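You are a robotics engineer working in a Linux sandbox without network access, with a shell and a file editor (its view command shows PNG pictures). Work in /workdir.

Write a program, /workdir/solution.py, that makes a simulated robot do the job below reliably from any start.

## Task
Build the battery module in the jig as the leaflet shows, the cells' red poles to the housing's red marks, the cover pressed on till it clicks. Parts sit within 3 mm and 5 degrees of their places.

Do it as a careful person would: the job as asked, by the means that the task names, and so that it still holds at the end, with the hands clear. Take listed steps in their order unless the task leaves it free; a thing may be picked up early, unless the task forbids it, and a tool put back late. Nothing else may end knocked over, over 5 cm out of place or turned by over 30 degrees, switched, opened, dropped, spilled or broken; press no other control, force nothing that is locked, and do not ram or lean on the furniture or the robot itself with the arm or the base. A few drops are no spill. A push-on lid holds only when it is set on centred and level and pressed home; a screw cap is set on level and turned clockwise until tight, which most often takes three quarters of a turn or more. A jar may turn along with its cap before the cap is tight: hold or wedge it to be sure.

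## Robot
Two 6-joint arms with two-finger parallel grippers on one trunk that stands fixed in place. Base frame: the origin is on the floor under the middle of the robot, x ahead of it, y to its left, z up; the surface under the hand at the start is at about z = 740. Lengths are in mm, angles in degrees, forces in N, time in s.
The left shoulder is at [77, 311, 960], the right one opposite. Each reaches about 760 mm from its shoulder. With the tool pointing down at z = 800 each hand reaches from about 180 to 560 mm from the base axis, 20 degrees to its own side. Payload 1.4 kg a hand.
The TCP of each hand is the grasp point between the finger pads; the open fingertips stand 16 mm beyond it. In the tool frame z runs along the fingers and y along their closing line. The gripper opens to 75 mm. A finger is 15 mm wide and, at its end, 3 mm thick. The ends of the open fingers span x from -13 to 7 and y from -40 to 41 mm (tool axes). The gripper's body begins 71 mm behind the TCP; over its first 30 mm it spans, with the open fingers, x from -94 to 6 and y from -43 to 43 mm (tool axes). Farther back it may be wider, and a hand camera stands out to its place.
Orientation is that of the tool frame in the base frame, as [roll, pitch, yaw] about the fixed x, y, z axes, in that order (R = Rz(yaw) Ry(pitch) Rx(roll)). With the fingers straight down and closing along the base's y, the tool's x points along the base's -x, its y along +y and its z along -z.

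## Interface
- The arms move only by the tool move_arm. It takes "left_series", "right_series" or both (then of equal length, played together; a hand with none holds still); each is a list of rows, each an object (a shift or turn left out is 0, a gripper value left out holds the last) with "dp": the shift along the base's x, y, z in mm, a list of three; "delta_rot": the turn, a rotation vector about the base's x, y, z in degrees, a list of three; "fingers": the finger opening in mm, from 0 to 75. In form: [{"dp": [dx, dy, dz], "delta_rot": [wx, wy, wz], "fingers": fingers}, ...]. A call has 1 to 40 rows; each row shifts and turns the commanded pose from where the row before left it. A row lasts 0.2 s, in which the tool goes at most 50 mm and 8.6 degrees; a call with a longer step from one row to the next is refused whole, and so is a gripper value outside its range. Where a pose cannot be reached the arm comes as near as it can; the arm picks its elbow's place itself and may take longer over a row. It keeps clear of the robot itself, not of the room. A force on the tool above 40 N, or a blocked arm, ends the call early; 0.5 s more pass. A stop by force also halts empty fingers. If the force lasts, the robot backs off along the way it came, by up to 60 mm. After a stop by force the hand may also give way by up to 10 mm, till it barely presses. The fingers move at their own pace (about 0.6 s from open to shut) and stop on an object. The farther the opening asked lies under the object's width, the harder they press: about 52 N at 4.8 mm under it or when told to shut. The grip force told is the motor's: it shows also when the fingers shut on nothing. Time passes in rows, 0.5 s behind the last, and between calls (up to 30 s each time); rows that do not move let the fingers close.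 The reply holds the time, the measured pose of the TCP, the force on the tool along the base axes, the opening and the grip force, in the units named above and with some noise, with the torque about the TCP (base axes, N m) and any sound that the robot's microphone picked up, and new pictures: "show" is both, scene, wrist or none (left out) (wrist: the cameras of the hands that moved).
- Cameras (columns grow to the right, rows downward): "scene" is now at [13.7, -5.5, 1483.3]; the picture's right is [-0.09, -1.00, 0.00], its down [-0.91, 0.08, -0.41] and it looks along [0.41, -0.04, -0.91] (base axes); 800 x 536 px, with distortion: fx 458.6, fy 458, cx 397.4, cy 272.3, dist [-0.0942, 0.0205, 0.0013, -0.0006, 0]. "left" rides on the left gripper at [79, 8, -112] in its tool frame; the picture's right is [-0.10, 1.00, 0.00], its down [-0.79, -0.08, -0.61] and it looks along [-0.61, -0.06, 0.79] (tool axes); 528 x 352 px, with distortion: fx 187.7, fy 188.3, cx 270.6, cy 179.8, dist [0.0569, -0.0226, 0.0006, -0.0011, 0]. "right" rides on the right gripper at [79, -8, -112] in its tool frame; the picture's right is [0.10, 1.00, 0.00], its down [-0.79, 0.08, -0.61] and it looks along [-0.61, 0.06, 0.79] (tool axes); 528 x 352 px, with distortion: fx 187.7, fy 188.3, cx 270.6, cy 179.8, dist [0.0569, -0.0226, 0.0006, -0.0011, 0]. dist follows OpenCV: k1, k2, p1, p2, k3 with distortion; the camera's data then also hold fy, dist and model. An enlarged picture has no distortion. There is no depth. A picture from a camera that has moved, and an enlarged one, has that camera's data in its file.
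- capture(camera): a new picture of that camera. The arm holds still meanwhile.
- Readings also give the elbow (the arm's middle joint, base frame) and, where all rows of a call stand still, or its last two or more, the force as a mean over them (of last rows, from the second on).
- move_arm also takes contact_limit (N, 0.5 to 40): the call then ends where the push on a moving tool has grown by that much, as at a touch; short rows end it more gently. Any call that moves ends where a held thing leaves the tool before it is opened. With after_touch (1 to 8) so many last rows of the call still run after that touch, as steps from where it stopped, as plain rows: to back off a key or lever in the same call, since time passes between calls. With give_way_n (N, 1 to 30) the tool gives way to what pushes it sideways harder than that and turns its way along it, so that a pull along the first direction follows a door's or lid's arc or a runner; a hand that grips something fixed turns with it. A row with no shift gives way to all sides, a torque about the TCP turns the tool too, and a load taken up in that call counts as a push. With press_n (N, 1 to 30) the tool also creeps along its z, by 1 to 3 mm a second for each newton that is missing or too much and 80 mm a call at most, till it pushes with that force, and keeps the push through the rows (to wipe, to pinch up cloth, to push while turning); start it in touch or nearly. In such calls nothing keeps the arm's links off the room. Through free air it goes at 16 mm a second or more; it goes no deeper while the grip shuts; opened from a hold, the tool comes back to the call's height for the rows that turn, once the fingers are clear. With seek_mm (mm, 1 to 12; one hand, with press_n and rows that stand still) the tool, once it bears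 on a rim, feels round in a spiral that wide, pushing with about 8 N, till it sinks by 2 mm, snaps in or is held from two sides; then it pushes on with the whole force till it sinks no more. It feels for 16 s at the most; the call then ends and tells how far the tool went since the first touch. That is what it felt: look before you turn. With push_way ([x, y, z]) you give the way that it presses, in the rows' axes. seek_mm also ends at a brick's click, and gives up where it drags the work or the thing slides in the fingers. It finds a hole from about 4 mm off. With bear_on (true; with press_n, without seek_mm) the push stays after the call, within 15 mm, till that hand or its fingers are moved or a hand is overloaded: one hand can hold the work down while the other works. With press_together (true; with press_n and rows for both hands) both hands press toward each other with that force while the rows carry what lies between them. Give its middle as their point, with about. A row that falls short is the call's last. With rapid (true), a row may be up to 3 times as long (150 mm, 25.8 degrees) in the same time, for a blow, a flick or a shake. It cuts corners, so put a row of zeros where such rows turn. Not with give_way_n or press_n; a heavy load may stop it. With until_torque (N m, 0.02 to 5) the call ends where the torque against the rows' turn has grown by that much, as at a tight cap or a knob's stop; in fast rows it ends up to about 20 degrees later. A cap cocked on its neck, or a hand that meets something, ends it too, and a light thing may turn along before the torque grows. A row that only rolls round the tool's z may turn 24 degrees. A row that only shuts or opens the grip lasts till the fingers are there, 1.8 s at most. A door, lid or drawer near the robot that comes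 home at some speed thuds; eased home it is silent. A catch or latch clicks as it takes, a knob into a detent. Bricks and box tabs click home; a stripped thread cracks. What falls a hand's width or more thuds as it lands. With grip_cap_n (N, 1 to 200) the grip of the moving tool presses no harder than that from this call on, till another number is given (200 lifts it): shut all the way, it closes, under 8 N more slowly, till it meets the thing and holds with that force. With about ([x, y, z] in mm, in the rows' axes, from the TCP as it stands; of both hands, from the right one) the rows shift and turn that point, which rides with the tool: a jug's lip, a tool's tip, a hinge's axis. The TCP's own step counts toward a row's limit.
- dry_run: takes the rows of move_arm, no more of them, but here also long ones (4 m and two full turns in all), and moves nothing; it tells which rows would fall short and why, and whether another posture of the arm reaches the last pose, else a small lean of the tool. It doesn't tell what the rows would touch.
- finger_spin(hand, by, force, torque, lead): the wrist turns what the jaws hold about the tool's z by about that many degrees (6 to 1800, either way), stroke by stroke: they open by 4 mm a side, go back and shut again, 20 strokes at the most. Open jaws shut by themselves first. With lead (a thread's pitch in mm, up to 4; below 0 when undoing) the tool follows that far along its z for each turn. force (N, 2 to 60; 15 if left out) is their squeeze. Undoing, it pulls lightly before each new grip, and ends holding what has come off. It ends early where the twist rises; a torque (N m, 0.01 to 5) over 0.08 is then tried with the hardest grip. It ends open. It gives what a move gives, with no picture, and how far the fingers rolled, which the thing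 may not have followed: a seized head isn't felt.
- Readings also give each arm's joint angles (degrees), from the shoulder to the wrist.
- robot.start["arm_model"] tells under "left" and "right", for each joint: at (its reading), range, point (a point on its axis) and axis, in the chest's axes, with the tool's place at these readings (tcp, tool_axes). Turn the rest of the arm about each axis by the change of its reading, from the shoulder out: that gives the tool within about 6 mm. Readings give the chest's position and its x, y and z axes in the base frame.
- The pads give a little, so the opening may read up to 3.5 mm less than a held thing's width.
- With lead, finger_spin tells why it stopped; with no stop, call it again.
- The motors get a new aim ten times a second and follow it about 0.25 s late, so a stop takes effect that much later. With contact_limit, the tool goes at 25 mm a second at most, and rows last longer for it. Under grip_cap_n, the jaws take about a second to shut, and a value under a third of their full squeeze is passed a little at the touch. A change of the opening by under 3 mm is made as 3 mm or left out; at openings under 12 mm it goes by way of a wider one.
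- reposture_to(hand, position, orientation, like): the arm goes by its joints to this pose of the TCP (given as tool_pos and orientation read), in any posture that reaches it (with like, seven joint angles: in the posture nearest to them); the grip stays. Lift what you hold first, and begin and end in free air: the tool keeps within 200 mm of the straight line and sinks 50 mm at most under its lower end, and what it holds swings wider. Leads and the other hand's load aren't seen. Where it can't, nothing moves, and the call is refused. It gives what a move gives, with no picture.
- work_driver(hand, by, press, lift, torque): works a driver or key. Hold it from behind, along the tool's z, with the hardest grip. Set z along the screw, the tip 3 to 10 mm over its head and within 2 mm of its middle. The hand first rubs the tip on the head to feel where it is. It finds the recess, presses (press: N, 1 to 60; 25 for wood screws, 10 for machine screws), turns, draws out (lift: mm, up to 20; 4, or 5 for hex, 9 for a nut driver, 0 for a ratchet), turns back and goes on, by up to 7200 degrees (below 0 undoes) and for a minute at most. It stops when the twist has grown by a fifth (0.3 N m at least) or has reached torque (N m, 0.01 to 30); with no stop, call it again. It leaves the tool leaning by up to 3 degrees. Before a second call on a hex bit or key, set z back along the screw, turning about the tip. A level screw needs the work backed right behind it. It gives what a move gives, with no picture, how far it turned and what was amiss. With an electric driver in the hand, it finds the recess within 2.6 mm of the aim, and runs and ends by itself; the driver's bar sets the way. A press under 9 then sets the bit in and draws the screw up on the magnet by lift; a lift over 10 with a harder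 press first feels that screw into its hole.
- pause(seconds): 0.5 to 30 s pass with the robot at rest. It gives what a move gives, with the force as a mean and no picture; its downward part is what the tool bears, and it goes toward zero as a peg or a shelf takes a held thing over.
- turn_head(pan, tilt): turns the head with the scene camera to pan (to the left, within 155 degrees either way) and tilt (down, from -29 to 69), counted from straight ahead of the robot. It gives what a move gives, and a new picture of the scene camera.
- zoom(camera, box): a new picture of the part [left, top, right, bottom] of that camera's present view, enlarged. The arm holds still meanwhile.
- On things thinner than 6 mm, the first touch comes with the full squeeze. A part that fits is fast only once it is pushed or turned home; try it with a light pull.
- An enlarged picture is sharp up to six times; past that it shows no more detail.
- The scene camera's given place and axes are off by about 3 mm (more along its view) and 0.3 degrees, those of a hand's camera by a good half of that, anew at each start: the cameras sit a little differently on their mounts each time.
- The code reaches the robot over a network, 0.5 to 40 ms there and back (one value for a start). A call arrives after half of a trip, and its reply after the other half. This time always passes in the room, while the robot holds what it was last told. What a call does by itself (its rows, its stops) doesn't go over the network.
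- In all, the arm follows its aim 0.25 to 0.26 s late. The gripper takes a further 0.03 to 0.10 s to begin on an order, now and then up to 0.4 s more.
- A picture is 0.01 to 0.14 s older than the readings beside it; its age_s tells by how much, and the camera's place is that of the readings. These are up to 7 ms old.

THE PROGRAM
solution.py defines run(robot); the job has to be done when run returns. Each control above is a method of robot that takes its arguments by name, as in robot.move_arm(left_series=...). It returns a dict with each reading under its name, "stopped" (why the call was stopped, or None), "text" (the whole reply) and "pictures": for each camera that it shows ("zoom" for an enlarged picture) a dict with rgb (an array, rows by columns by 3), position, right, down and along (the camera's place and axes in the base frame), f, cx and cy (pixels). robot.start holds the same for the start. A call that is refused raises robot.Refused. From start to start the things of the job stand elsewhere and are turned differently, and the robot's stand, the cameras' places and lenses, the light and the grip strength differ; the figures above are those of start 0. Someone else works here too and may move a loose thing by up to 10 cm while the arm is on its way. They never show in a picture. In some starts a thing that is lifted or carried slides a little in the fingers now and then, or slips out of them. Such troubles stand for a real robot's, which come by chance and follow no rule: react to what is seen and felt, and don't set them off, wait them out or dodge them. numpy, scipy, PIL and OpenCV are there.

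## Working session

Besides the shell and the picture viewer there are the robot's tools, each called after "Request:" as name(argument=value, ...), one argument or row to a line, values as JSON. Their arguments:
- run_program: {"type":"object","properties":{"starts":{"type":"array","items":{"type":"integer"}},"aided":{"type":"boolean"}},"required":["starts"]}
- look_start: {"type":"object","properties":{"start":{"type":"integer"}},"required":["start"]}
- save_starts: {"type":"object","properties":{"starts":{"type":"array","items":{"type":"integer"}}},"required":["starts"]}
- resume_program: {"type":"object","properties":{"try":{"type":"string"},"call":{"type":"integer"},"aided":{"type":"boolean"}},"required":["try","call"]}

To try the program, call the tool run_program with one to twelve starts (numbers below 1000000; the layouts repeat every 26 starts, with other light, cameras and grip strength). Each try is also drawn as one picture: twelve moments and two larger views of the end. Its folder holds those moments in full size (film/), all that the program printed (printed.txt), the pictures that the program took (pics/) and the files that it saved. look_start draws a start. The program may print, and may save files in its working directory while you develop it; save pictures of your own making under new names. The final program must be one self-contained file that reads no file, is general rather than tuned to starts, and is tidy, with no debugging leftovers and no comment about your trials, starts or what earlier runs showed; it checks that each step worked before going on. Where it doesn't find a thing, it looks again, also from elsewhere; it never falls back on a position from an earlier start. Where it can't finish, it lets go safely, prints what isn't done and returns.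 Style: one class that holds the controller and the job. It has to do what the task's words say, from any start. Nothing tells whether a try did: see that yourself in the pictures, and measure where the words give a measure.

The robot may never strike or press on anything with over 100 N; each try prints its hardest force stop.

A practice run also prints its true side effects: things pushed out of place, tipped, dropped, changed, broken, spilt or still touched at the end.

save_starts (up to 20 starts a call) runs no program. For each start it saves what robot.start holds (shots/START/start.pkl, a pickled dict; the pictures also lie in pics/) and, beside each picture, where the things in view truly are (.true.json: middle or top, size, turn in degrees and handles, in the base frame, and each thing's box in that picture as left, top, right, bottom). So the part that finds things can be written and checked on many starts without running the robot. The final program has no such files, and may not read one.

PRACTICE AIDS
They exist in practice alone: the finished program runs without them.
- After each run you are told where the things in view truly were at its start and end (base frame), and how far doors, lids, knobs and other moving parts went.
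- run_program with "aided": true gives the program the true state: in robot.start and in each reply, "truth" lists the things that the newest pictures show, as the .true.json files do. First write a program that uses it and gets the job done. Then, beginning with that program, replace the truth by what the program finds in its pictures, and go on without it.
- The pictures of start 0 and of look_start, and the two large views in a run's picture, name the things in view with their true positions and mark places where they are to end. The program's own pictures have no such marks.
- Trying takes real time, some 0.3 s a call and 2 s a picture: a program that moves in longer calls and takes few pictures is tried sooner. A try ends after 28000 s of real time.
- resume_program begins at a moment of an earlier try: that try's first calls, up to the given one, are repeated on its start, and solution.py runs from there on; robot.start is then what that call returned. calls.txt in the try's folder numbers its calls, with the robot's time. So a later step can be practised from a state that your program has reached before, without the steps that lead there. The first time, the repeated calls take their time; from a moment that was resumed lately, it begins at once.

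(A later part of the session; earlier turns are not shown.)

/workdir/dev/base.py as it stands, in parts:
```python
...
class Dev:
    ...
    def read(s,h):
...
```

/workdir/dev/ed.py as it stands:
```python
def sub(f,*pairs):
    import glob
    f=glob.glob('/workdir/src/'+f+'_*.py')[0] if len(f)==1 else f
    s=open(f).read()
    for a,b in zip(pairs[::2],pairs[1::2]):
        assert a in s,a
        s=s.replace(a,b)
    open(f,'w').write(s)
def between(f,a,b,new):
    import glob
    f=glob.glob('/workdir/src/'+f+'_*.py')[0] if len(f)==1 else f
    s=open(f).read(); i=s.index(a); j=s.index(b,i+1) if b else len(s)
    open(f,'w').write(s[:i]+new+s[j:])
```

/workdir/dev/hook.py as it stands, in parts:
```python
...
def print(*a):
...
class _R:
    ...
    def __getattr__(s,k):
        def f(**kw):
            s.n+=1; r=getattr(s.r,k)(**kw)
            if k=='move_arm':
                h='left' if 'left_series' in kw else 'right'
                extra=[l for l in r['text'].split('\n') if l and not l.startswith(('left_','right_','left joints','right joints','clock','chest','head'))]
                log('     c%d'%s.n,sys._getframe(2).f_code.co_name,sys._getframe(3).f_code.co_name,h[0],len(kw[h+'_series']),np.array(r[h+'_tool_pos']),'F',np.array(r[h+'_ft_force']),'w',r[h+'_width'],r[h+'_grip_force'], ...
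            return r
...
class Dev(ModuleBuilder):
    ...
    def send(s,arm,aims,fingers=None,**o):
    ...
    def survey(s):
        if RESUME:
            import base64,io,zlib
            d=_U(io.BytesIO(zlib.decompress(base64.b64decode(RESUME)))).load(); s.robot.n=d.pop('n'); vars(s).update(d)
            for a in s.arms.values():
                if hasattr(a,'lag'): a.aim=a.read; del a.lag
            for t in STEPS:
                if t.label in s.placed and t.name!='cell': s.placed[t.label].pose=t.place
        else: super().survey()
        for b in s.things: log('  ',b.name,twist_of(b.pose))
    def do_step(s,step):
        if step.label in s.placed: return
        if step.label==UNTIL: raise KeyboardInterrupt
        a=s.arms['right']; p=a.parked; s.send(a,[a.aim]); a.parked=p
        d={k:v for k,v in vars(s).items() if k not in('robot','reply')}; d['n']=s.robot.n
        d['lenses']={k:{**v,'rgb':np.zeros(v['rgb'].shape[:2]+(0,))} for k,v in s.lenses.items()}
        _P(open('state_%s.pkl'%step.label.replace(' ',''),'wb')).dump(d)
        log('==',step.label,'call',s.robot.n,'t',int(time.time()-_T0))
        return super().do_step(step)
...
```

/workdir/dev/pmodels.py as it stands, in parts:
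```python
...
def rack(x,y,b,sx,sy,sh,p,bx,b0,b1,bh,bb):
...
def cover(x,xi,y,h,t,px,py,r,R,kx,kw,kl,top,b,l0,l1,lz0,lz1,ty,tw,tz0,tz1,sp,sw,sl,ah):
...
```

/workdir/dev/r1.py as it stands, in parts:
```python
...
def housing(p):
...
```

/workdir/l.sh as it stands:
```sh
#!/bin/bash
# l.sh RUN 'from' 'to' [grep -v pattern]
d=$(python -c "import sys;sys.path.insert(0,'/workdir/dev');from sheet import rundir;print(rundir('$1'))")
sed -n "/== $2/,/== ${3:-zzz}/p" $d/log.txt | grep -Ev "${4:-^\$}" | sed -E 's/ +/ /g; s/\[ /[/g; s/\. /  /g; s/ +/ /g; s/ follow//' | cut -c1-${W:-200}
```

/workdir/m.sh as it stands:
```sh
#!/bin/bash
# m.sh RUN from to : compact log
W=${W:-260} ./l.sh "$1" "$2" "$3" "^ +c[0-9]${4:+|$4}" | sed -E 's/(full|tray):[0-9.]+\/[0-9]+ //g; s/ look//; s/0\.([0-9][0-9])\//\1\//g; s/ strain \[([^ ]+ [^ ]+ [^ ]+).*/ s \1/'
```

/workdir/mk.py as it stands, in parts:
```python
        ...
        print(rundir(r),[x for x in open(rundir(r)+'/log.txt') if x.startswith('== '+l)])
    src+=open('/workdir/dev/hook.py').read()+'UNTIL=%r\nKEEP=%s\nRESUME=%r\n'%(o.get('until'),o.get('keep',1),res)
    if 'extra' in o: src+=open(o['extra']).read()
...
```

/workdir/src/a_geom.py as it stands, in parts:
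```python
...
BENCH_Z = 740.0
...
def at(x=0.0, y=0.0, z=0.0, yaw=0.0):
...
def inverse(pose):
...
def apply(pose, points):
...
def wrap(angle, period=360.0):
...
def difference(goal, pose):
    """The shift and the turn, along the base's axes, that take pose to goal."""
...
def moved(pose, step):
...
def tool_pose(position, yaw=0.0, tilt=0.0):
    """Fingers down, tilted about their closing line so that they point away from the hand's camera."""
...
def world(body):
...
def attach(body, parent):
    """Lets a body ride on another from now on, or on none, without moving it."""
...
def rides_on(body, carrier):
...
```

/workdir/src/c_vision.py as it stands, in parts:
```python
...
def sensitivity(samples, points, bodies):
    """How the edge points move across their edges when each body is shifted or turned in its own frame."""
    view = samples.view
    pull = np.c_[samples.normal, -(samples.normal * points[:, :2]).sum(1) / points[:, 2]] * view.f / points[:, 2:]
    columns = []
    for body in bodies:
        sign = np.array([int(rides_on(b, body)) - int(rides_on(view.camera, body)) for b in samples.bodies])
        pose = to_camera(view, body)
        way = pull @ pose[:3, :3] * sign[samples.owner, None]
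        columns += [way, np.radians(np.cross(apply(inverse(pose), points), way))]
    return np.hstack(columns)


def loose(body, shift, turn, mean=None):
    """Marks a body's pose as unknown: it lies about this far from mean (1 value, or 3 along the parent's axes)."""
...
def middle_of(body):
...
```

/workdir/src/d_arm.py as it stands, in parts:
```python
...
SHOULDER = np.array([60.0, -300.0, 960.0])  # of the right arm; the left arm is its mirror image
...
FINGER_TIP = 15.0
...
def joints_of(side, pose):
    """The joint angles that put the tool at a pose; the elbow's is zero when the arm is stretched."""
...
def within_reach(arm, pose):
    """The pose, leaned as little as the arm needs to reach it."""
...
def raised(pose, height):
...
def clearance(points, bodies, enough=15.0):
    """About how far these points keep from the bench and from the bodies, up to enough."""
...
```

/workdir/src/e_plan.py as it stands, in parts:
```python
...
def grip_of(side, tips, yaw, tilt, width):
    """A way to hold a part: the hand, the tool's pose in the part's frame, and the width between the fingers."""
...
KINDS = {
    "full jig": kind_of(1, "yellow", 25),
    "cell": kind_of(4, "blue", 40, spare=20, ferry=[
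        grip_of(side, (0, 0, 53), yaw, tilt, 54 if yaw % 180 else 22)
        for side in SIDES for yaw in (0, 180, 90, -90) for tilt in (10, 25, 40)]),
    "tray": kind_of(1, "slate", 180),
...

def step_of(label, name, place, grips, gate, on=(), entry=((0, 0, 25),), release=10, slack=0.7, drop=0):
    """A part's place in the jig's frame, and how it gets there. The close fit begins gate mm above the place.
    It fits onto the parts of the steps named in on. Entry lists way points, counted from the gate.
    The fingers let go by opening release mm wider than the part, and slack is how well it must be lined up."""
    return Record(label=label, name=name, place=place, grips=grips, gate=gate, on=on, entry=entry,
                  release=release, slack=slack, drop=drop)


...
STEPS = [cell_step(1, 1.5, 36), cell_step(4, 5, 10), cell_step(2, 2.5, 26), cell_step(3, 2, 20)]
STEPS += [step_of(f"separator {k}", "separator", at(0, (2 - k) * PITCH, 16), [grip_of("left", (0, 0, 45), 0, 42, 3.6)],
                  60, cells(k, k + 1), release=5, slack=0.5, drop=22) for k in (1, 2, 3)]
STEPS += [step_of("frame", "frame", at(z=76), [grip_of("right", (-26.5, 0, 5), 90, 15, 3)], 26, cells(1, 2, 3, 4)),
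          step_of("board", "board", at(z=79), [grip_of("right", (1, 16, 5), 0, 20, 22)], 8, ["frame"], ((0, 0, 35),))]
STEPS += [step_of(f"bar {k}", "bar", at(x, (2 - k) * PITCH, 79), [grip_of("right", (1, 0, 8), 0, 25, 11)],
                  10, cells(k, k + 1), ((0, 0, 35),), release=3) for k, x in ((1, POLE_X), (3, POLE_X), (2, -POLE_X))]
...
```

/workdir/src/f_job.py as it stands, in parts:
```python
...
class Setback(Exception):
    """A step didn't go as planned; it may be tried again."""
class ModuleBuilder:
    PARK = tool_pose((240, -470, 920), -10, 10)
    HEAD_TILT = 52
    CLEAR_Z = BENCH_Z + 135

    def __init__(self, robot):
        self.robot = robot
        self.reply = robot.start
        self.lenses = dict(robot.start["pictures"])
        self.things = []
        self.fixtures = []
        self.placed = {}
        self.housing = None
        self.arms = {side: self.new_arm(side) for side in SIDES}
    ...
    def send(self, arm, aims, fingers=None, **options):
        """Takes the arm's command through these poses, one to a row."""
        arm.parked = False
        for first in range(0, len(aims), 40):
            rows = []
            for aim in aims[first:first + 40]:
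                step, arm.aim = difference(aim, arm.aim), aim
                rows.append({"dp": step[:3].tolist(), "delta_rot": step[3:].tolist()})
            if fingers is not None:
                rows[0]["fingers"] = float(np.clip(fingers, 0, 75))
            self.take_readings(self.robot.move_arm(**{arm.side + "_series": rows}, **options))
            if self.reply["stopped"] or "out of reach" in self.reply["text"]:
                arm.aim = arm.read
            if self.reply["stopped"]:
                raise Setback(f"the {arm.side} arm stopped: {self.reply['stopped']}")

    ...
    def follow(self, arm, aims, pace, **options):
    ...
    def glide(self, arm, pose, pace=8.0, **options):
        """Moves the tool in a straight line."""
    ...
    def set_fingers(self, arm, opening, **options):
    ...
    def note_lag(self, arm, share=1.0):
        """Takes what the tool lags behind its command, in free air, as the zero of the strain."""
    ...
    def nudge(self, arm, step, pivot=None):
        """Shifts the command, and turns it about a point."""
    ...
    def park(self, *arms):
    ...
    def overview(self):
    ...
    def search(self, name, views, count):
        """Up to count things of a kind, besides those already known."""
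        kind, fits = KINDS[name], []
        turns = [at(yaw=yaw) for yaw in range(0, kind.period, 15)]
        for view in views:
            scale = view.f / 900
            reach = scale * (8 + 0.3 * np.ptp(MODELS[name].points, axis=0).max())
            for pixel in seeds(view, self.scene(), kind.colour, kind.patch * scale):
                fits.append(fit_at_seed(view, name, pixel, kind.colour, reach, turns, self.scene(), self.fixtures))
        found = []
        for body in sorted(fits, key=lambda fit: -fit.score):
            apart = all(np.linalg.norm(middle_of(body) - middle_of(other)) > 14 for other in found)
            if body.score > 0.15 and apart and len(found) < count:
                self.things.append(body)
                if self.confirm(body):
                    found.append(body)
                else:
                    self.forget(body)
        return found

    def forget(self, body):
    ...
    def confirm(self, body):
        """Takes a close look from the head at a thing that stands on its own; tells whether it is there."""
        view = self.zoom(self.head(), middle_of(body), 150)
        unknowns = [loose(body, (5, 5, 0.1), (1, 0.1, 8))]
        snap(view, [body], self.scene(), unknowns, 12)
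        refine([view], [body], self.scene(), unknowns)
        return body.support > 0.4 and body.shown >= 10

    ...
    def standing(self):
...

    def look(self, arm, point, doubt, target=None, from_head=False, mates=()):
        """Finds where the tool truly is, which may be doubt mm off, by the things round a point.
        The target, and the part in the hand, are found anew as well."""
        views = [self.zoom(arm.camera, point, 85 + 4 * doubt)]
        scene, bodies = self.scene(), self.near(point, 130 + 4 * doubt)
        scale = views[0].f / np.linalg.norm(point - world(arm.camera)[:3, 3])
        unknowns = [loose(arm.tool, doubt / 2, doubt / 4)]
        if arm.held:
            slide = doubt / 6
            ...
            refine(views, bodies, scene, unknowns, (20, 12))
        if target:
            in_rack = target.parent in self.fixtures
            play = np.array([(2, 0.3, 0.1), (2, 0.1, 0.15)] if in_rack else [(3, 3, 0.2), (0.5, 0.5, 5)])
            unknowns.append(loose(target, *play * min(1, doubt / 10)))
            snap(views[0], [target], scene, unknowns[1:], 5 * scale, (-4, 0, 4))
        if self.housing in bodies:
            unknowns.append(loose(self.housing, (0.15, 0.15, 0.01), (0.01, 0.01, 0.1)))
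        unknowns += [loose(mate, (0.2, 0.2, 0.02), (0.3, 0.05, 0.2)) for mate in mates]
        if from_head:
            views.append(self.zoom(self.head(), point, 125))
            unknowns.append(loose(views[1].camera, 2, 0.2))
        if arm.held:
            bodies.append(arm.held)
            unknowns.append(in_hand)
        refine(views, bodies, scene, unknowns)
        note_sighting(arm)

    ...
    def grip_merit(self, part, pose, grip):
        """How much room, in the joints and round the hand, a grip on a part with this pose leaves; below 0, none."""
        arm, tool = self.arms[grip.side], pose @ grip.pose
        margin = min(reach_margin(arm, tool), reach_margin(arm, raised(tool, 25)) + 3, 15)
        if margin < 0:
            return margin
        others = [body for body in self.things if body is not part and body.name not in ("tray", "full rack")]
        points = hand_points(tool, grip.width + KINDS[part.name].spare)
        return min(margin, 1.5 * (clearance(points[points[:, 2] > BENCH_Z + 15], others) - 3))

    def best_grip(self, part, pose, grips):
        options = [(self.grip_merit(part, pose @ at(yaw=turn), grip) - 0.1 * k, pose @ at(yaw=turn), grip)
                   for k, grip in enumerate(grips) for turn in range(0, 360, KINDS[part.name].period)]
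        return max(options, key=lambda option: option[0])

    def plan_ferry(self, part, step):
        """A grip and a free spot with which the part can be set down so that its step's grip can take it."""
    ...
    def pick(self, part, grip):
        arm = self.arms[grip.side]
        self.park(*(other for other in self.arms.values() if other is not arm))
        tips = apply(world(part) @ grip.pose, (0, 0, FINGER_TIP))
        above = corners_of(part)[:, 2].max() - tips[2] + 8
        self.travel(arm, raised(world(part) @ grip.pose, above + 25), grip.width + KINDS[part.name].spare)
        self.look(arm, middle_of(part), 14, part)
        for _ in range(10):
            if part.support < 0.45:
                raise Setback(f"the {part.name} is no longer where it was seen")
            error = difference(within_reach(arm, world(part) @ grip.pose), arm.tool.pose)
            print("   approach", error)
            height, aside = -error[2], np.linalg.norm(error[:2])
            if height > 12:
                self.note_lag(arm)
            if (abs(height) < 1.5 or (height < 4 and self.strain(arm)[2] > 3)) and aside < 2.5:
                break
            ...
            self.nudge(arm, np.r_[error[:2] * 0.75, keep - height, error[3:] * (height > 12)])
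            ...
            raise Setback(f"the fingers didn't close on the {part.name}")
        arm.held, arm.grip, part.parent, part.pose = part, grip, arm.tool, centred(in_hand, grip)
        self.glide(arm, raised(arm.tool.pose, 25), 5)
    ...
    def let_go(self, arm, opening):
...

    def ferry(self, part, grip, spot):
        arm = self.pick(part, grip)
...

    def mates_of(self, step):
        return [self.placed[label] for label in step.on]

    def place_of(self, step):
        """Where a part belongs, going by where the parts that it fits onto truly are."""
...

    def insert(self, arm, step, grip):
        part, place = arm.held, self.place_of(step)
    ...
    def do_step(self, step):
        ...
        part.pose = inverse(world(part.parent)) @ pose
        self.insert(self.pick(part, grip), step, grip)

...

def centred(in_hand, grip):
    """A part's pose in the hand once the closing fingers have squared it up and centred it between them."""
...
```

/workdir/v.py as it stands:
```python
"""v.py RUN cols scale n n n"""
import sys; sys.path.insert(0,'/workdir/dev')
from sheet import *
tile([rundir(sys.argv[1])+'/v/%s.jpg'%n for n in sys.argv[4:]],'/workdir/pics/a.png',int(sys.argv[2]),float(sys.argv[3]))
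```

```bash
cd /workdir && grep -E "set_fingers pick" runs/01[679]_start0/log.txt | grep -o "w .*" | tr '\n' ';'; python - <<'E'
import sys; sys.path.insert(0,'dev')
from ed import *
sub('f',", from_head=False, mates=()):",", from_head=False):",
"""        unknowns += [loose(mate, (0.2, 0.2, 0.02), (0.3, 0.05, 0.2)) for mate in mates]
""","""        for body in bodies:
            if body.parent is self.housing and body is not target:
                mean = moved(body.pose, 0.15 * difference(body.place, body.pose))
                unknowns.append(loose(body, (0.2, 0.2, 0.02), (0.3 if body.name == "cell" else 0.05, 0.05, 0.2), mean))
""",
"""        return min(margin, 1.5 * (clearance(points[points[:, 2] > BENCH_Z + 15], others) - 3))
""","""        room = 1.5 * (clearance(points[points[:, 2] > BENCH_Z + 15], others) - 3)
        return min(margin, room) - 0.02 * abs(joints_of(arm.side, tool)[4])
""",
"""        options = [(self.grip_merit(part, pose @ at(yaw=turn), grip) - 0.1 * k, pose @ at(yaw=turn), grip)
                   for k, grip in enumerate(grips) for turn in range(0, 360, KINDS[part.name].period)]
""","""        turns = range(0, 360, 15) if KINDS[part.name].period < 180 else [0]
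        options = [(self.grip_merit(part, pose @ at(yaw=turn), grip) - 0.1 * k, pose @ at(yaw=turn), grip)
                   for k, grip in enumerate(grips) for turn in turns]
""",
"turns = [at(yaw=yaw) for yaw in range(0, kind.period, 15)]","turns = [at(yaw=wrap(yaw, kind.period)) for yaw in range(0, kind.period, 15)]")
between('f',"    def mates_of","    def place_of","")
between('f',"    def insert","    def do_step",'''    def insert(self, arm, step):
        part, place = arm.held, self.place_of(step)
        for k, (x, y, z) in enumerate(step.entry):
            pose = moved(place, np.r_[self.housing.pose[:3, :3] @ (x, y, z + step.gate), 0, 0, 0]) @ inverse(part.pose)
            (self.glide if k else self.travel)(arm, pose)
            self.look(arm, middle_of(part) if k else (middle_of(part) + middle_of(self.housing)) / 2, 4 if k else 12, from_head=True)
        for k, offset in enumerate(self.OFFSETS):
            if self.lower(arm, step, offset, 5 + k):
                break
            self.follow(arm, [raised(arm.read, 12), raised(arm.read, 9)], 3)
            self.note_lag(arm)
            self.watch(arm)
        else:
            raise Setback(f"the {part.name} doesn't go into its place")
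        self.let_go(arm, arm.grip.width + step.release)
        part.pose = moved(part.pose, difference(place, part.pose) * (0, 0, bool(step.drop), 1, 1, 0))
        self.look(arm, middle_of(part), 4, part, from_head=True)
        print("   placed", difference(part.pose, place), part.support)
        attach(part, self.housing)
        self.placed[step.label], part.place = part, step.place
        if step.snap:
            self.press_home(arm, part)

    def watch(self, arm):
        self.look(arm, (world(arm.held)[:3, 3] + middle_of(arm.held)) / 2, 3, from_head=True)

    def lower(self, arm, step, offset, push):
        """Steers the held part down into its place, a look to each small step; tells whether it got there.
        The command goes at most push mm beyond what the part meets."""
        part, blocked = arm.held, 0
        length = np.abs(part.model.points[:, :2]).max()
        for _ in range(45):
            error = difference(at(*offset) @ self.place_of(step), world(part))
            height, over = -error[2], -error[2] - step.gate
            if over > 2:
                self.note_lag(arm, 0.6)
            strain, before = self.strain(arm), arm.read[2, 3]
            print("   lower", error, "over %.1f strain" % over, strain, self.reply[arm.side + "_ft_force"])
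            if height < step.drop + step.snap + 0.25 * push and (step.drop or strain[2] > 2):
                return True
            if blocked > 4:
                return False
            level = moved(arm.tool.pose, np.r_[error[:2], 0, error[3:]])
            error[3:] = difference(within_reach(arm, level), arm.tool.pose)[3:]
            off = np.abs(error[:2]).max() + 0.7 * length * np.radians(abs(error[5]))
            if over > 2:
                sink = max(1.5, 0.35 * over)
            else:
                sink = np.clip(height - step.drop, 2.5, 2.5 if over > -3 else 7) / max(1, off / step.slack) ** 2
            shift = (1.2 if blocked else 0.75) * error[:2]
            if over < 2:
                shift = np.clip(shift, strain[:2] - 6, strain[:2] + 6)
            turn = 0.7 * error[3:] if over > 8 else np.clip(0.6 * error[3:], -0.5, 0.5) * (np.abs(error[3:]) > (0.8, 0.8, 0.3))
            self.nudge(arm, np.r_[shift, -min(max(sink, 1), push - strain[2]), turn], world(part)[:3, 3])
            if blocked == 3:
                self.wiggle(arm)
            blocked = blocked + 1 if self.strain(arm)[2] > 3.5 and arm.read[2, 3] > before - 1 else 0
            self.watch(arm)
        return False

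    def wiggle(self, arm):
        """Takes the command round in a spiral, out and back, so that a part that stands on a rim slips in."""
        turns = np.linspace(0, 1, 37)[1:]
        circle = 5 * np.sin(np.pi * turns) * np.exp(6j * np.pi * turns)
        self.send(arm, [at(z.real, z.imag) @ arm.aim for z in circle])

    def press_home(self, arm, cover):
        """Presses on the middle of the cover with the closed fingers till it clicks."""
        top = apply(world(cover), (0, 0, cover.model.points[:, 2].max()))
        yaw = np.degrees(np.arctan2(*(top - SHOULDER)[1::-1]))
        touch = tool_pose(top, yaw, 24) @ at(x=-6, z=-FINGER_TIP)
        self.glide(arm, raised(touch, 22), fingers=0)
        for height in (12, 6, 3):
            self.look(arm, top, 5, from_head=True)
            self.nudge(arm, difference(raised(touch, height), arm.tool.pose) * (0.8, 0.8, 1, 0, 0, 0))
        self.note_lag(arm)
        for _ in range(12):
            self.nudge(arm, np.r_[0, 0, -4, 0, 0, 0])
            print("press", self.strain(arm), arm.tool.pose[:3, 3] - touch[:3, 3], self.reply[arm.side + "_ft_force"])
            if "click" in self.reply["text"]:
                print(self.reply["text"][:300])
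                break
        self.follow(arm, [raised(arm.read, 30)], 5)
        self.look(arm, top, 5, cover, from_head=True)

''')
sub('f',"self.insert(self.pick(part, grip), step, grip)","self.insert(self.pick(part, grip), step)",
"    CLEAR_Z = BENCH_Z + 135\n","    CLEAR_Z = BENCH_Z + 135\n    OFFSETS = ((0, 0), (0, 0), (0.8, 0.6), (-0.8, -0.6), (0.8, -0.6), (-0.8, 0.6))\n")
sub('e',"slack=0.7, drop=0):","slack=1.0, drop=0, snap=0):","drop=drop)","drop=drop, snap=snap)","slack=0.5","slack=0.9","                  68)]","                  68, snap=6)]",
'grip_of("right", (1, 16, 5), 0, 20, 22)','grip_of("right", (2, 16, 6), 0, 32, 22)','grip_of("right", (1, 0, 8), 0, 25, 11)','grip_of("right", (2, 0, 9), 0, 30, 11)')
E
python mk.py dev "from=20:cover"
```

```text
w 2.6 51.9 ;unused tilt_of
/workdir/runs/020_start0 ['== cover call 1114 t 483\n']
```

Request:
resume_program(
  try="runs/020_start0",
  call=1114,
)

```text
start 0: the program ran to its end; ended at 880 s after 14 calls; force stops 0; side effects: wm lid is still touched; picture: runs/021_start0/film.png
truly, at the start (base frame, mm): prismatic cell middle [519.0, 278.0, 783.0], turned -116.0 degrees; prismatic cell middle [395.0, 202.0, 783.0], turned -117.0 degrees; prismatic cell middle [371.0, 62.0, 783.0], turned -69.0 degrees; prismatic cell middle [461.0, 120.0, 783.0], turned -109.0 degrees; cell separator middle [620.0, 231.0, 777.0], turned -90.0 degrees; cell separator middle [620.0, 184.0, 777.0], turned -90.0 degrees; cell separator middle [620.0, 139.0, 777.0], turned -90.0 degrees; pole frame middle [630.0, -196.0, 746.0], turned -92.0 degrees; sense board middle [529.0, -245.0, 762.0], turned -90.0 degrees; bus bar middle [490.0, -237.0, 757.0], turned -91.0 degrees; bus bar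 middle [479.0, -295.0, 757.0], turned -90.0 degrees; bus bar middle [482.0, -361.0, 757.0], turned -93.0 degrees; red terminal pillar middle [529.0, -330.0, 764.0], turned -90.0 degrees; black terminal pillar middle [529.0, -380.0, 764.0], turned -90.0 degrees; vented cover middle [693.0, -406.0, 777.0], turned -74.0 degrees
truly, at the end (base frame, mm): prismatic cell middle [516.0, -63.0, 795.0], turned -90.0 degrees; prismatic cell middle [516.0, -36.0, 795.0], turned 90.0 degrees; prismatic cell middle [516.0, -9.0, 795.0], turned -90.0 degrees; prismatic cell middle [516.0, -91.0, 795.0], turned 90.0 degrees; cell separator middle [514.0, -77.0, 793.0], turned -90.0 degrees; cell separator middle [515.0, -50.0, 793.0], turned -90.0 degrees; cell separator middle [515.0, -23.0, 793.0], turned -90.0 degrees; pole frame middle [517.0, -51.0, 830.0], turned 90.0 degrees; sense board middle [517.0, -51.0, 834.0], turned -90.0 degrees; bus bar middle [540.0, -20.0, 844.0], turned -90.0 degrees; bus bar middle [537.0, -76.0, 846.0], turned -90.0 degrees; bus bar middle [499.0, -49.0, 836.0], turned -90.0 degrees; red terminal pillar middle [515.0, -11.0, 842.0], turned 89.0 degrees; black terminal pillar middle [499.0, -91.0, 844.0], turned -81.0 degrees; vented cover middle [515.0, -49.0, 920.0], turned -89.0 degrees; four-cell housing middle [515.0, -50.0, 799.0], turned -90.0 degrees
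ry: d.build()
         ~~~~~~~^^
  File "solution.py", line 1277, in build
    self.do_step(step)
    ~~~~~~~~~~~~^^^^^^
  File "solution.py", line 1366, in do_step
    return super().do_step(step)
           ~~~~~~~~~~~~~~~^^^^^^
  File "solution.py", line 1272, in do_step
    self.insert(self.pick(part, grip), step)
    ~~~~~~~~~~~^^^^^^^^^^^^^^^^^^^^^^^^^^^^^
  File "solution.py", line 1182, in insert
    self.look(arm, middle_of(part) if k else (middle_of(part) + middle_of(self.housing)) / 2, 4 if k else 12, from_head=True)
    ~~~~~~~~~^^^^^^^^^^^^^^^^^^^^^^^^^^^^^^^^^^^^^^^^^^^^^^^^^^^^^^^^^^^^^^^^^^^^^^^^^^^^^^^^^^^^^^^^^^^^^^^^^^^^^^^^^^^^^^^^
  File "solution.py", line 1049, in look
    mean = moved(body.pose, 0.15 * difference(body.place, body.pose))
                                              ^^^^^^^^^^
AttributeError: 'types.SimpleNamespace' object has no attribute 'place'
```

```bash
cd /workdir; W=500 ./m.sh 20 'black pillar' cover | sed -E 's/(sepa|cell|hous|boar|cove):[0-9.]+\/[0-9]+ //g; s/\| .*//' | tail -22; W=130 ./l.sh 20 'black pillar' zzz | grep -E "travel|let_go|glide" | head -12; python v.py 20 2 0.8 25 26 32 33
```

```text
 lower [-3.3 -3 -16.1 -0.7 1.1 -0 ] over 6.1 s 0.8 0.5 1.1
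 #17 fram:48/168 red :24/66 bar:14/44 bar:15/52 bar:21/73 blac*:93/40 
 lower [0.9 0.4 -8.3 0.2 -0 0.4] over -1.7 s 0.3 -0.5 -2.6
 #18 fram:46/168 red :24/66 bar:12/42 bar:20/54 bar:24/82 blac*:90/41 |
 lower [0.8 0.5 -8.4 0 0 0.4] over -1.6 s -0.3 -0.7 -2.2
 #19 fram:45/170 red :23/66 bar:14/43 bar:17/52 bar:16/74 blac*:91/45 |
 lower [0.7 0.4 -8.3 0.1 -0.1 0.5] over -1.7 s -0.9 -0.9 -1.8
 #20 fram:43/177 red :23/66 bar:17/42 bar:18/57 bar:23/88 blac*:84/44 
 lower [-1.5 -0.7 -10.7 -0.2 0.6 0.4] over 0.7 s 0.3 -0.2 0.2
 #21 fram:44/166 red :22/65 bar:16/44 bar:16/55 bar:18/72 blac*:90/41 
 lower [0.7 0.3 -8 0 -0.1 0.5] over -2.0 s -0.3 -0.3 -1.4
 #22 fram:47/176 red :22/69 bar:18/44 bar:15/53 bar:21/81 blac*:89/38 
 lower [0.6 0.4 -5.8 0.1 -0 0.7] over -4.2 s -1.2 -0.8 -1.1
 #23 fram:43/164 red :27/67 bar:15/46 bar:09/44 bar:21/56 blac*:74/27 |
 lower [0.8 0.5 -0.3 -0 -0.1 0.6] over -9.7 s -1.7 -1.1 -1.1
 #24 fram:40/157 red :26/66 bar:17/47 bar:07/43 bar:17/58 blac*:80/30 |
 lower [0.7 0.3 -0.2 -0.2 -0.1 0.7] over -9.8 s -2.1 -1.7 0.9
 #25 fram:46/164 red :25/65 bar:14/44 bar:05/39 bar:25/57 blac*:77/31 |
 lower [0.7 -0.1 -0.2 -0.3 -0.2 0.8] over -9.8 s -2.7 -1.4 3
 #26 fram:41/191 red :17/80 blac:75/63 bar:25/77 bar:16/64 bar:27/98 |
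 placed [0.1 0.9 0.2 0.2 0.3 -0.4]
== cover call 1114 t 483
```

View /workdir/pics/a.png

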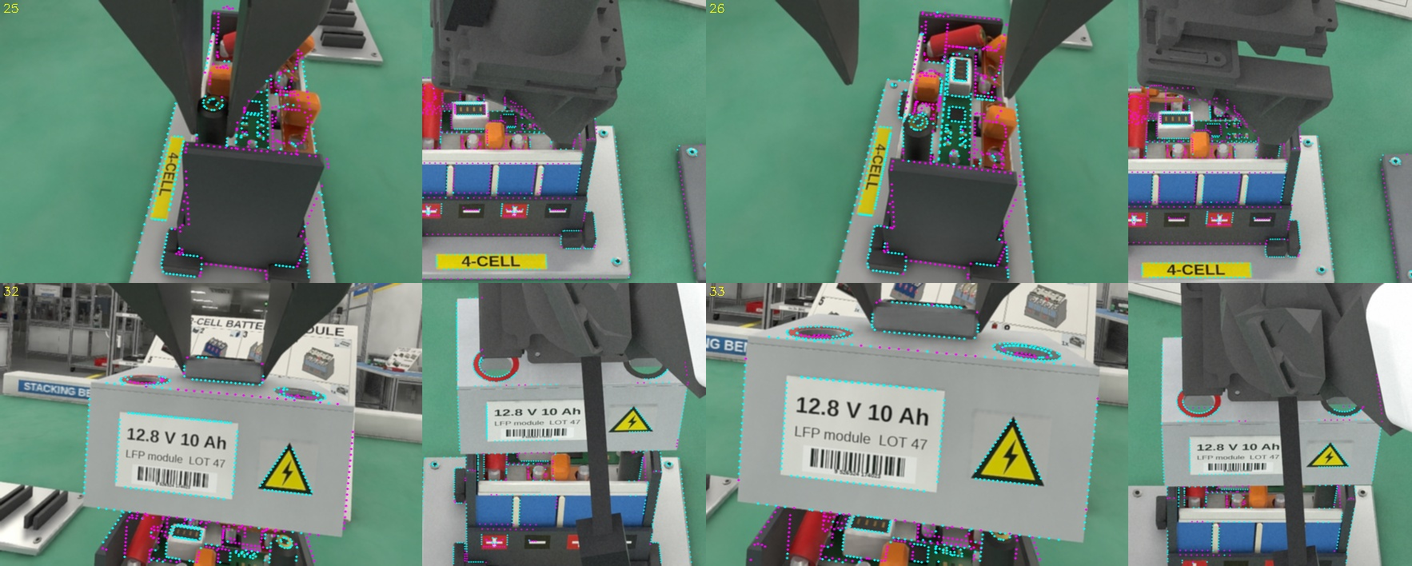

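```bash
cd /workdir && W=420 ./l.sh 20 'black pillar' cover | sed -E 's/(sepa|cell|hous|boar|cove|full|tray):[0-9.]+\/[0-9]+ //g' | head -34 | cut -c1-170; python v.py 20 2 0.8 7 8 9 10
```

```text
== black pillar call 1037 t 374
 c1038 send r 20 [527.9 -378.6 833 ] F [-0.3 0.6 1.1] w 29.5 0.1 
 #1 look blac:0.98/48 | tool[1.9 0.7 -0.1 0 -0.3 0.1] blac[0.2 -0.2 -0 0.5 -0.1 -1.7]
 approach [-1.2 -2.2 -52 -1.5 -0.5 -1.2]
 c1040 send r 10 [530.2 -381.2 805 ] F [-1.3 0.1 2.4] w 29.5 0.1 
 #2 look blac:1.00/61 |
 approach [-3.6 1 -24.6 0 0.5 -0.5]
 c1042 send r 1 [527.9 -381 802.4] F [2.2 -0.9 2.1] w 29.5 0.0 
 #3 look blac:1.00/62 | tool[-0.4 0 -0.5 -0 -0.1 -0.1]
 approach [-0.9 0.8 -21.4 -0 0.1 -0.1]
 c1044 send r 6 [527.1 -380.4 788.2] F [-0.4 -0.9 1.8] w 29.5 0.1 
 #4 look blac:1.00/56 | blac[0 -0.1 -0 -0.1 -0.1 -0.5]
 approach [-0.5 0.4 -7.5 -0.1 0.1 -0.5]
 c1046 send r 3 [526.3 -379.6 780.3] F [-0.4 -0.3 2.8] w 29.5 0.1 
 #5 look blac:1.00/56 | blac[0 0 -0 -0 0.1 -0.7]
 approach [0.6 -0.7 -0.1 -0.1 0.2 -1.3]
 c1048 send set_fingers r 2 [526.5 -379.6 779.8] F [-8.5 0.5 2.8] w 12.5 52.0 
 c1049 send r 6 [526.4 -379.3 799.6] F [0.2 0.2 -3.3] w 12.5 51.2 
 #6 look blac*:0.97/32 | tool[-0 -0.5 -1.5 0.2 0.2 0 ]
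 c1051 send r 19 [497 -92.2 907.2] F [-11.2 -5.3 -2.4] w 12.5 52.3 
 #7 look fram:0.74/215 red :0.28/65 bar:0.39/62 bar:0.19/75 bar:0.28/95 blac*:0.86/44 | tool[-3 2.2 0.5 -0.4 -0.7 0.5] hous[1.2 0 0 0 0 -0.3] cell[-0.9 0.3 -0 -0.5 -0.1 -
 lower [2.2 -1.7 -46.5 -0.4 0.8 -1.2] over 36.5 strain [0 0 0 0 0 0.] [-11.2, -5.3, -2.4]
 c1054 send r 3 [498 -93.8 902.3] F [-10.1 -4.8 -2.4] w 12.5 51.8 
 #8 look fram:0.55/207 red :0.30/61 bar:0.42/60 bar:0.20/75 bar:0.29/90 blac*:0.82/51 | tool[0.9 0.4 0.5 0.1 0.3 0.1] hous[0.6 -0 0 0 0 -0.1] cell[-0.6 0.1 -0 -0.1 -0 0.1
 lower [0 -0.2 -42.2 -0 1 -0.3] over 32.2 strain [-0.4 -0.2 0.4 -0.1 -0 0 ] [-10.1, -4.8, -2.4]
 c1057 send r 2 [499.2 -93.8 896.5] F [-11.1 -4.5 -2.2] w 12.5 51.9 
 #9 look fram:0.57/192 red :0.27/66 bar:0.12/41 bar:0.07/71 bar:0.20/93 blac*:0.85/41 | tool[0.5 -0.7 0 -0.1 0.1 -0.3] blac[-0.3 0.1 0.9 -0.1 0.7 -0 ]
 lower [-0.7 0.2 -35.6 0.9 -0.8 0.3] over 25.6 strain [0.2 -0 0.1 -0.1 -0 -0.1] [-11.1, -4.5, -2.2]
 c1060 send r 2 [494.4 -97.4 885.9] F [10.3 5.7 0.2] w 12.5 51.1 
 #10 look fram:0.45/186 red :0.22/64 bar:0.29/48 bar:0.12/69 bar:0.12/84 blac*:0.88/51 | tool[0.8 -0.1 -1.2 -0.2 0.1 -0 ]
 lower [4.2 4.7 -23.9 1.1 -1.5 0.5] over 13.9 strain [-1.5 -1.4 -1.8 -0.5 0.6 -0.2] [10.3, 5.7, 0.2]
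 c1063 send r 3 [499.4 -94.5 881.5] F [11.4 6 0.7] w 12.5 52.2 
 #11 look fram:0.44/185 red :0.25/67 bar:0.07/45 bar:0.14/65 bar:0.13/84 blac*:0.96/51 | tool[-0.5 -1.1 0.1 0.1 -0.1 0.1] blac[-0.4 0.2 0.8 -0.1 0.6 -0 ]
 lower [-1.1 2.1 -19 0.8 -0.2 0.4] over 9.0 strain [0.4 -0.6 -0.6 -0.2 0.1 -0.2] [11.4, 6.0, 0.7]
```

View /workdir/pics/a.png

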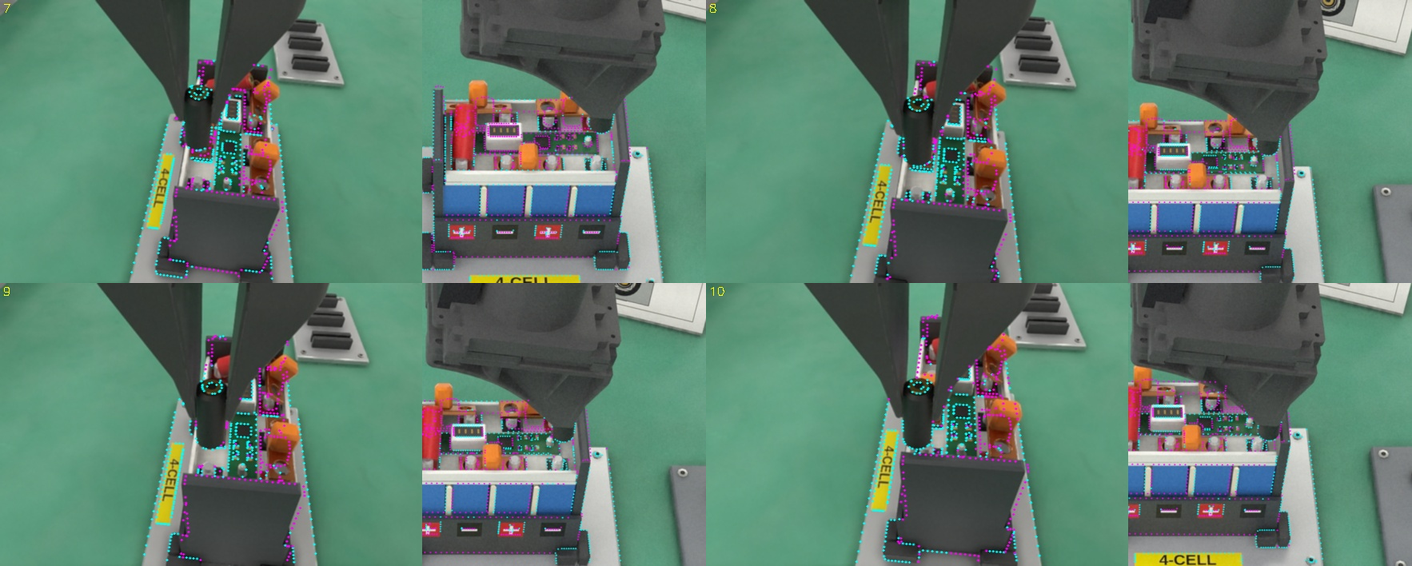

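```bash
cd /workdir && grep -h -E "c1036 " runs/019_start0/log.txt | cut -c1-90; grep -h -E "c1037 |c1114 " runs/020_start0/log.txt | cut -c1-90; grep -h "c1115 " runs/021_start0/log.txt | cut -c1-90;  grep -h "c597 " runs/017_start0/log.txt | cut -c1-90; grep -h "c598 " runs/019_start0/log.txt | cut -c1-90; ls runs/020_start0/film | head -3; ls runs/020_start0/pics | head -3
```

```text
     c1036 send do_step r 1 [503.3 -15.4 894. ] F [-3.3 -1.2 -2.4] w 59.4 0.1 
     c1037 send do_step r 1 [505.4 -14.8 896.1] F [-9.2 -3.  -2.1] w 59.4 0.0 
     c1114 send do_step r 1 [499.2 -92.3 900.2] F [-8.4 -2.8 -2.3] w 60.5 0.1 
     c1115 send do_step r 1 [499.1 -92.5 900.4] F [-8.  -2.9 -2.7] w 60.5 0.0 
     c597 send do_step r 1 [ 239.8 -466.8  925.3] F [-0.1  0.4  0.2] w 74.6 0.1 
     c598 send do_step r 1 [ 239.8 -466.8  925.3] F [-0.1  0.7 -0.8] w 74.6 0.0 
00_504s.png
01_537s.png
02_568s.png
1096_zoom.json
1096_zoom.png
1098_zoom.json
```

```bash
cd /workdir && ls runs/020_start0/film runs/019_start0/film | tr '\n' ' '; grep -E "^ *(765|843|909|972|1035|1036|1037|1038|1051)\b" runs/020_start0/calls.txt | cut -c1-100; grep -E "^ *(765|843|909|972|1035|1036)\b" runs/019_start0/calls.txt | cut -c1-100; python -c "
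import cv2,glob
print(cv2.imread(sorted(glob.glob('runs/020_start0/film/*'))[5]).shape)"
```

```text
runs/019_start0/film: 00_417s.png 01_440s.png 02_488s.png 03_519s.png 04_546s.png 05_576s.png 06_641s.png 07_675s.png 08_711s.png 09_749s.png 10_834s.png 11_865s.png  runs/020_start0/film: 00_504s.png 01_537s.png 02_568s.png 03_599s.png 04_630s.png 05_664s.png 06_737s.png 07_782s.png 08_824s.png 09_868s.png 10_915s.png 11_938s.png 765 621.1 s zoom
843 667.9 s zoom
909 710.5 s zoom
972 752.6 s zoom
1035 808.2 s zoom
1036 809.2 s move_arm
1037 810.0 s move_arm
1038 814.6 s move_arm
1051 828.8 s move_arm
765 622.0 s zoom
843 669.9 s zoom
909 713.0 s zoom
972 755.1 s zoom
1035 811.1 s zoom
1036 812.1 s move_arm
(400, 640, 3)
```

```bash
cd /workdir && python -c "
import cv2,numpy as np
cv2.imwrite('pics/a.png',np.hstack([cv2.imread('runs/020_start0/film/07_782s.png'),cv2.imread('runs/019_start0/film/09_749s.png')]))"
```

```text
(no output)
```

View /workdir/pics/a.png

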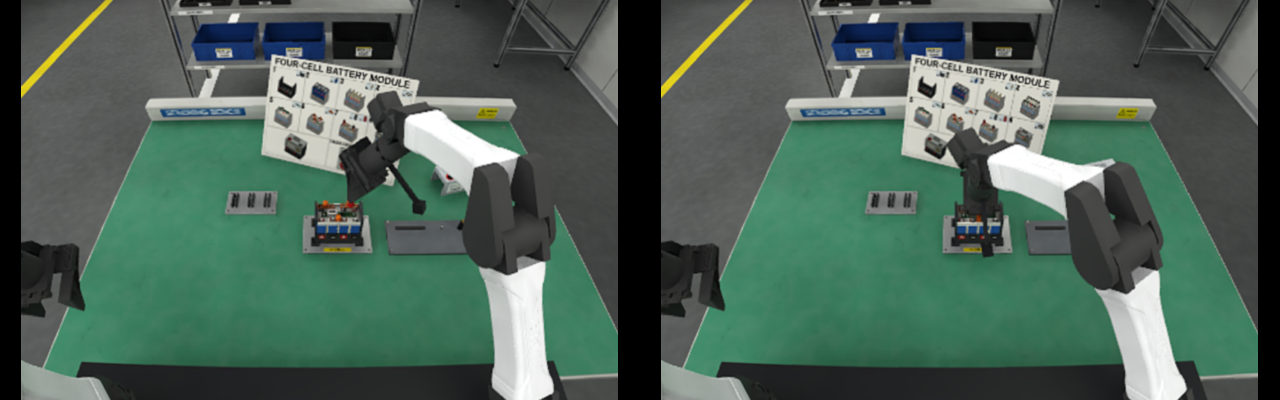

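```bash
cd /workdir && python - <<'E'
import sys; sys.path.insert(0,'dev')
from ed import *
sub('e',"snap=0","leeway=0","snap=snap","leeway=leeway","snap=6","leeway=6")
between('f',"    def ferry","    def place_of",'''    def put_down(self, arm, spot, rack=None):
        """Sets the held part on the bench, or into a slot of the rack."""
        part = arm.held
        fit = dict(gate=14, release=16) if rack else dict(gate=0, slack=5, leeway=8, release=KINDS[part.name].spare)
        self.deliver(arm, step_of(part.name, part.name, inverse(self.housing.pose) @ spot, [], **fit))
        part.pose = spot
        attach(part, rack)

''')
between('f',"    def insert","    def watch",'''    def deliver(self, arm, step):
        """Carries the held part to a step's place, lowers it in and lets go."""
        part, place = arm.held, self.place_of(step)
        for k, (x, y, z) in enumerate(step.entry):
            pose = moved(place, np.r_[self.housing.pose[:3, :3] @ (x, y, z + step.gate), 0, 0, 0]) @ inverse(part.pose)
            (self.glide if k else self.travel)(arm, pose)
            self.look(arm, (middle_of(part) + place[:3, 3]) / 2, 5 if k else 12, from_head=True)
        for k, offset in enumerate(self.OFFSETS):
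            if self.lower(arm, step, offset, 5 + k):
                break
            self.follow(arm, [raised(arm.read, 12), raised(arm.read, 9)], 3)
            self.note_lag(arm)
            self.watch(arm)
        else:
            raise Setback(f"the {part.name} doesn't go into its place")
        self.let_go(arm, arm.grip.width + step.release)

    def insert(self, arm, step):
        part = arm.held
        self.deliver(arm, step)
        place = self.place_of(step)
        part.pose = moved(part.pose, difference(place, part.pose) * (0, 0, bool(step.drop), 1, 1, 0))
        self.look(arm, middle_of(part), 6, part, from_head=True)
        print("   placed", difference(part.pose, place), part.support)
        attach(part, self.housing)
        self.placed[step.label], part.place = part, step.place
        if step.name == "cover":
            self.press_home(arm, part)
        else:
            part.pose = moved(part.pose, difference(part.place, part.pose) * (0, 0, 1, 1, 1, 0))

''')
between('f',"    def do_step","def centred",'''    def fetch(self, step):
        """Picks up a part for a step, after shifting it within reach if need be."""
        front = apply(self.housing.pose, (-140, 0, 0))
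        parts = [body for body in self.loose_parts() if body.name == step.name]
        if not parts:
            raise Setback(f"no {step.name} is in sight")
        part = min(parts, key=lambda body: np.linalg.norm(world(body)[:3, 3] - front))
        merit, pose, grip = self.best_grip(part, world(part), step.grips)
        if merit < 6:
            better, ferry_grip, spot = self.plan_ferry(part, step)
            if ferry_grip and better > merit:
                self.put_down(self.pick(part, ferry_grip), spot)
                merit, pose, grip = self.best_grip(part, world(part), step.grips)
        part.pose = inverse(world(part.parent)) @ pose
        return self.pick(part, grip)

    def loose_parts(self):
        return [body for body in self.standing() if body not in self.fixtures and not rides_on(body, self.housing)]

    def take_stock(self):
        """Makes sure of where the loose parts are, and searches for those that are missing."""
        self.park(*self.arms.values())
        for body in self.loose_parts():
            if not self.confirm(body):
                self.forget(body)
        views = self.overview()
        for name, kind in KINDS.items():
            missing = kind.count - sum(body.name == name for body in self.things)
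            if missing:
                self.search(name, views, missing)

    def free_hands(self):
        """Puts back what a hand still holds."""
        for arm in self.arms.values():
            if arm.held:
                self.put_down(arm, *arm.origin)
            elif not arm.parked:
                self.set_fingers(arm, arm.opening + 6)
                self.glide(arm, raised(arm.tool.pose, 40))

    def do_step(self, step):
        for attempt in range(self.ATTEMPTS):
            try:
                if attempt:
                    self.free_hands()
                    self.take_stock()
                self.insert(self.fetch(step), step)
                return True
            except Setback as setback:
                print(f"{step.label}: {setback}")
        return False

    def build(self):
        self.survey()
        for step in STEPS:
            if not self.do_step(step):
                print("Not done:", ", ".join(s.label for s in STEPS[STEPS.index(step):]))
                break
        self.free_hands()
        self.park(*self.arms.values())


''')
sub('f',"step.drop + step.snap","step.drop + step.leeway","    OFFSETS =","    ATTEMPTS = 3\n    OFFSETS =",
"        arm.held, arm.grip, part.parent","        arm.origin = world(part), part.parent\n        arm.held, arm.grip, part.parent",
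"""            if self.reply["stopped"]:
                raise""","""            if arm.held and arm.opening < max(1, arm.grip.width - 5):
                self.forget(arm.held)
                arm.held = None
                raise Setback(f"the part slipped out of the fingers {self.reply['stopped']}")
            if self.reply["stopped"]:
                raise""",
"""        unknowns = [loose(body, (5, 5, 0.1), (1, 0.1, 8))]
""","""        unknowns = [loose(body, (2, 0.3, 0.1), (2, 0.1, 0.2)) if body.parent else loose(body, (5, 5, 0.1), (0.1, 0.1, 8))]
""",
'''s.label for s in STEPS[STEPS.index(step):]''','''s.label for s in STEPS if s.label not in self.placed''')
sub('dev/hook.py',"if step.label in s.placed: return\n","if step.label in s.placed: return True\n")
between('dev/hook.py',"            for a in s.arms.values():\n                if hasattr","        else: super().survey()","")
sub('dev/hook.py',"sys._getframe(2).f_code.co_name,sys._getframe(3).f_code.co_name,h[0]","sys._getframe(3).f_code.co_name,sys._getframe(4).f_code.co_name,h[0]")
E
grep -h -E "set_fingers" runs/019_start0/log.txt | grep -o "w .*" | tr '\n' ';'; python mk.py dev
```

```text
w 3.7 52.2 ;w 12.8 0.1 ;w 21.1 52.1 ;w 31.9 0.1 ;w 10.1 52.1 ;w 14.1 0.1 ;w 9.9 51.8 ;w 14.1 0.0 ;w 9.9 51.7 ;w 13.9 0.0 ;w 12.5 52.1 ;w 23.5 0.0 ;w 12.3 52.4 ;w 23.3 0.0 ;unused tilt_of
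1166 step_of missing a required argument: 'gate'
```

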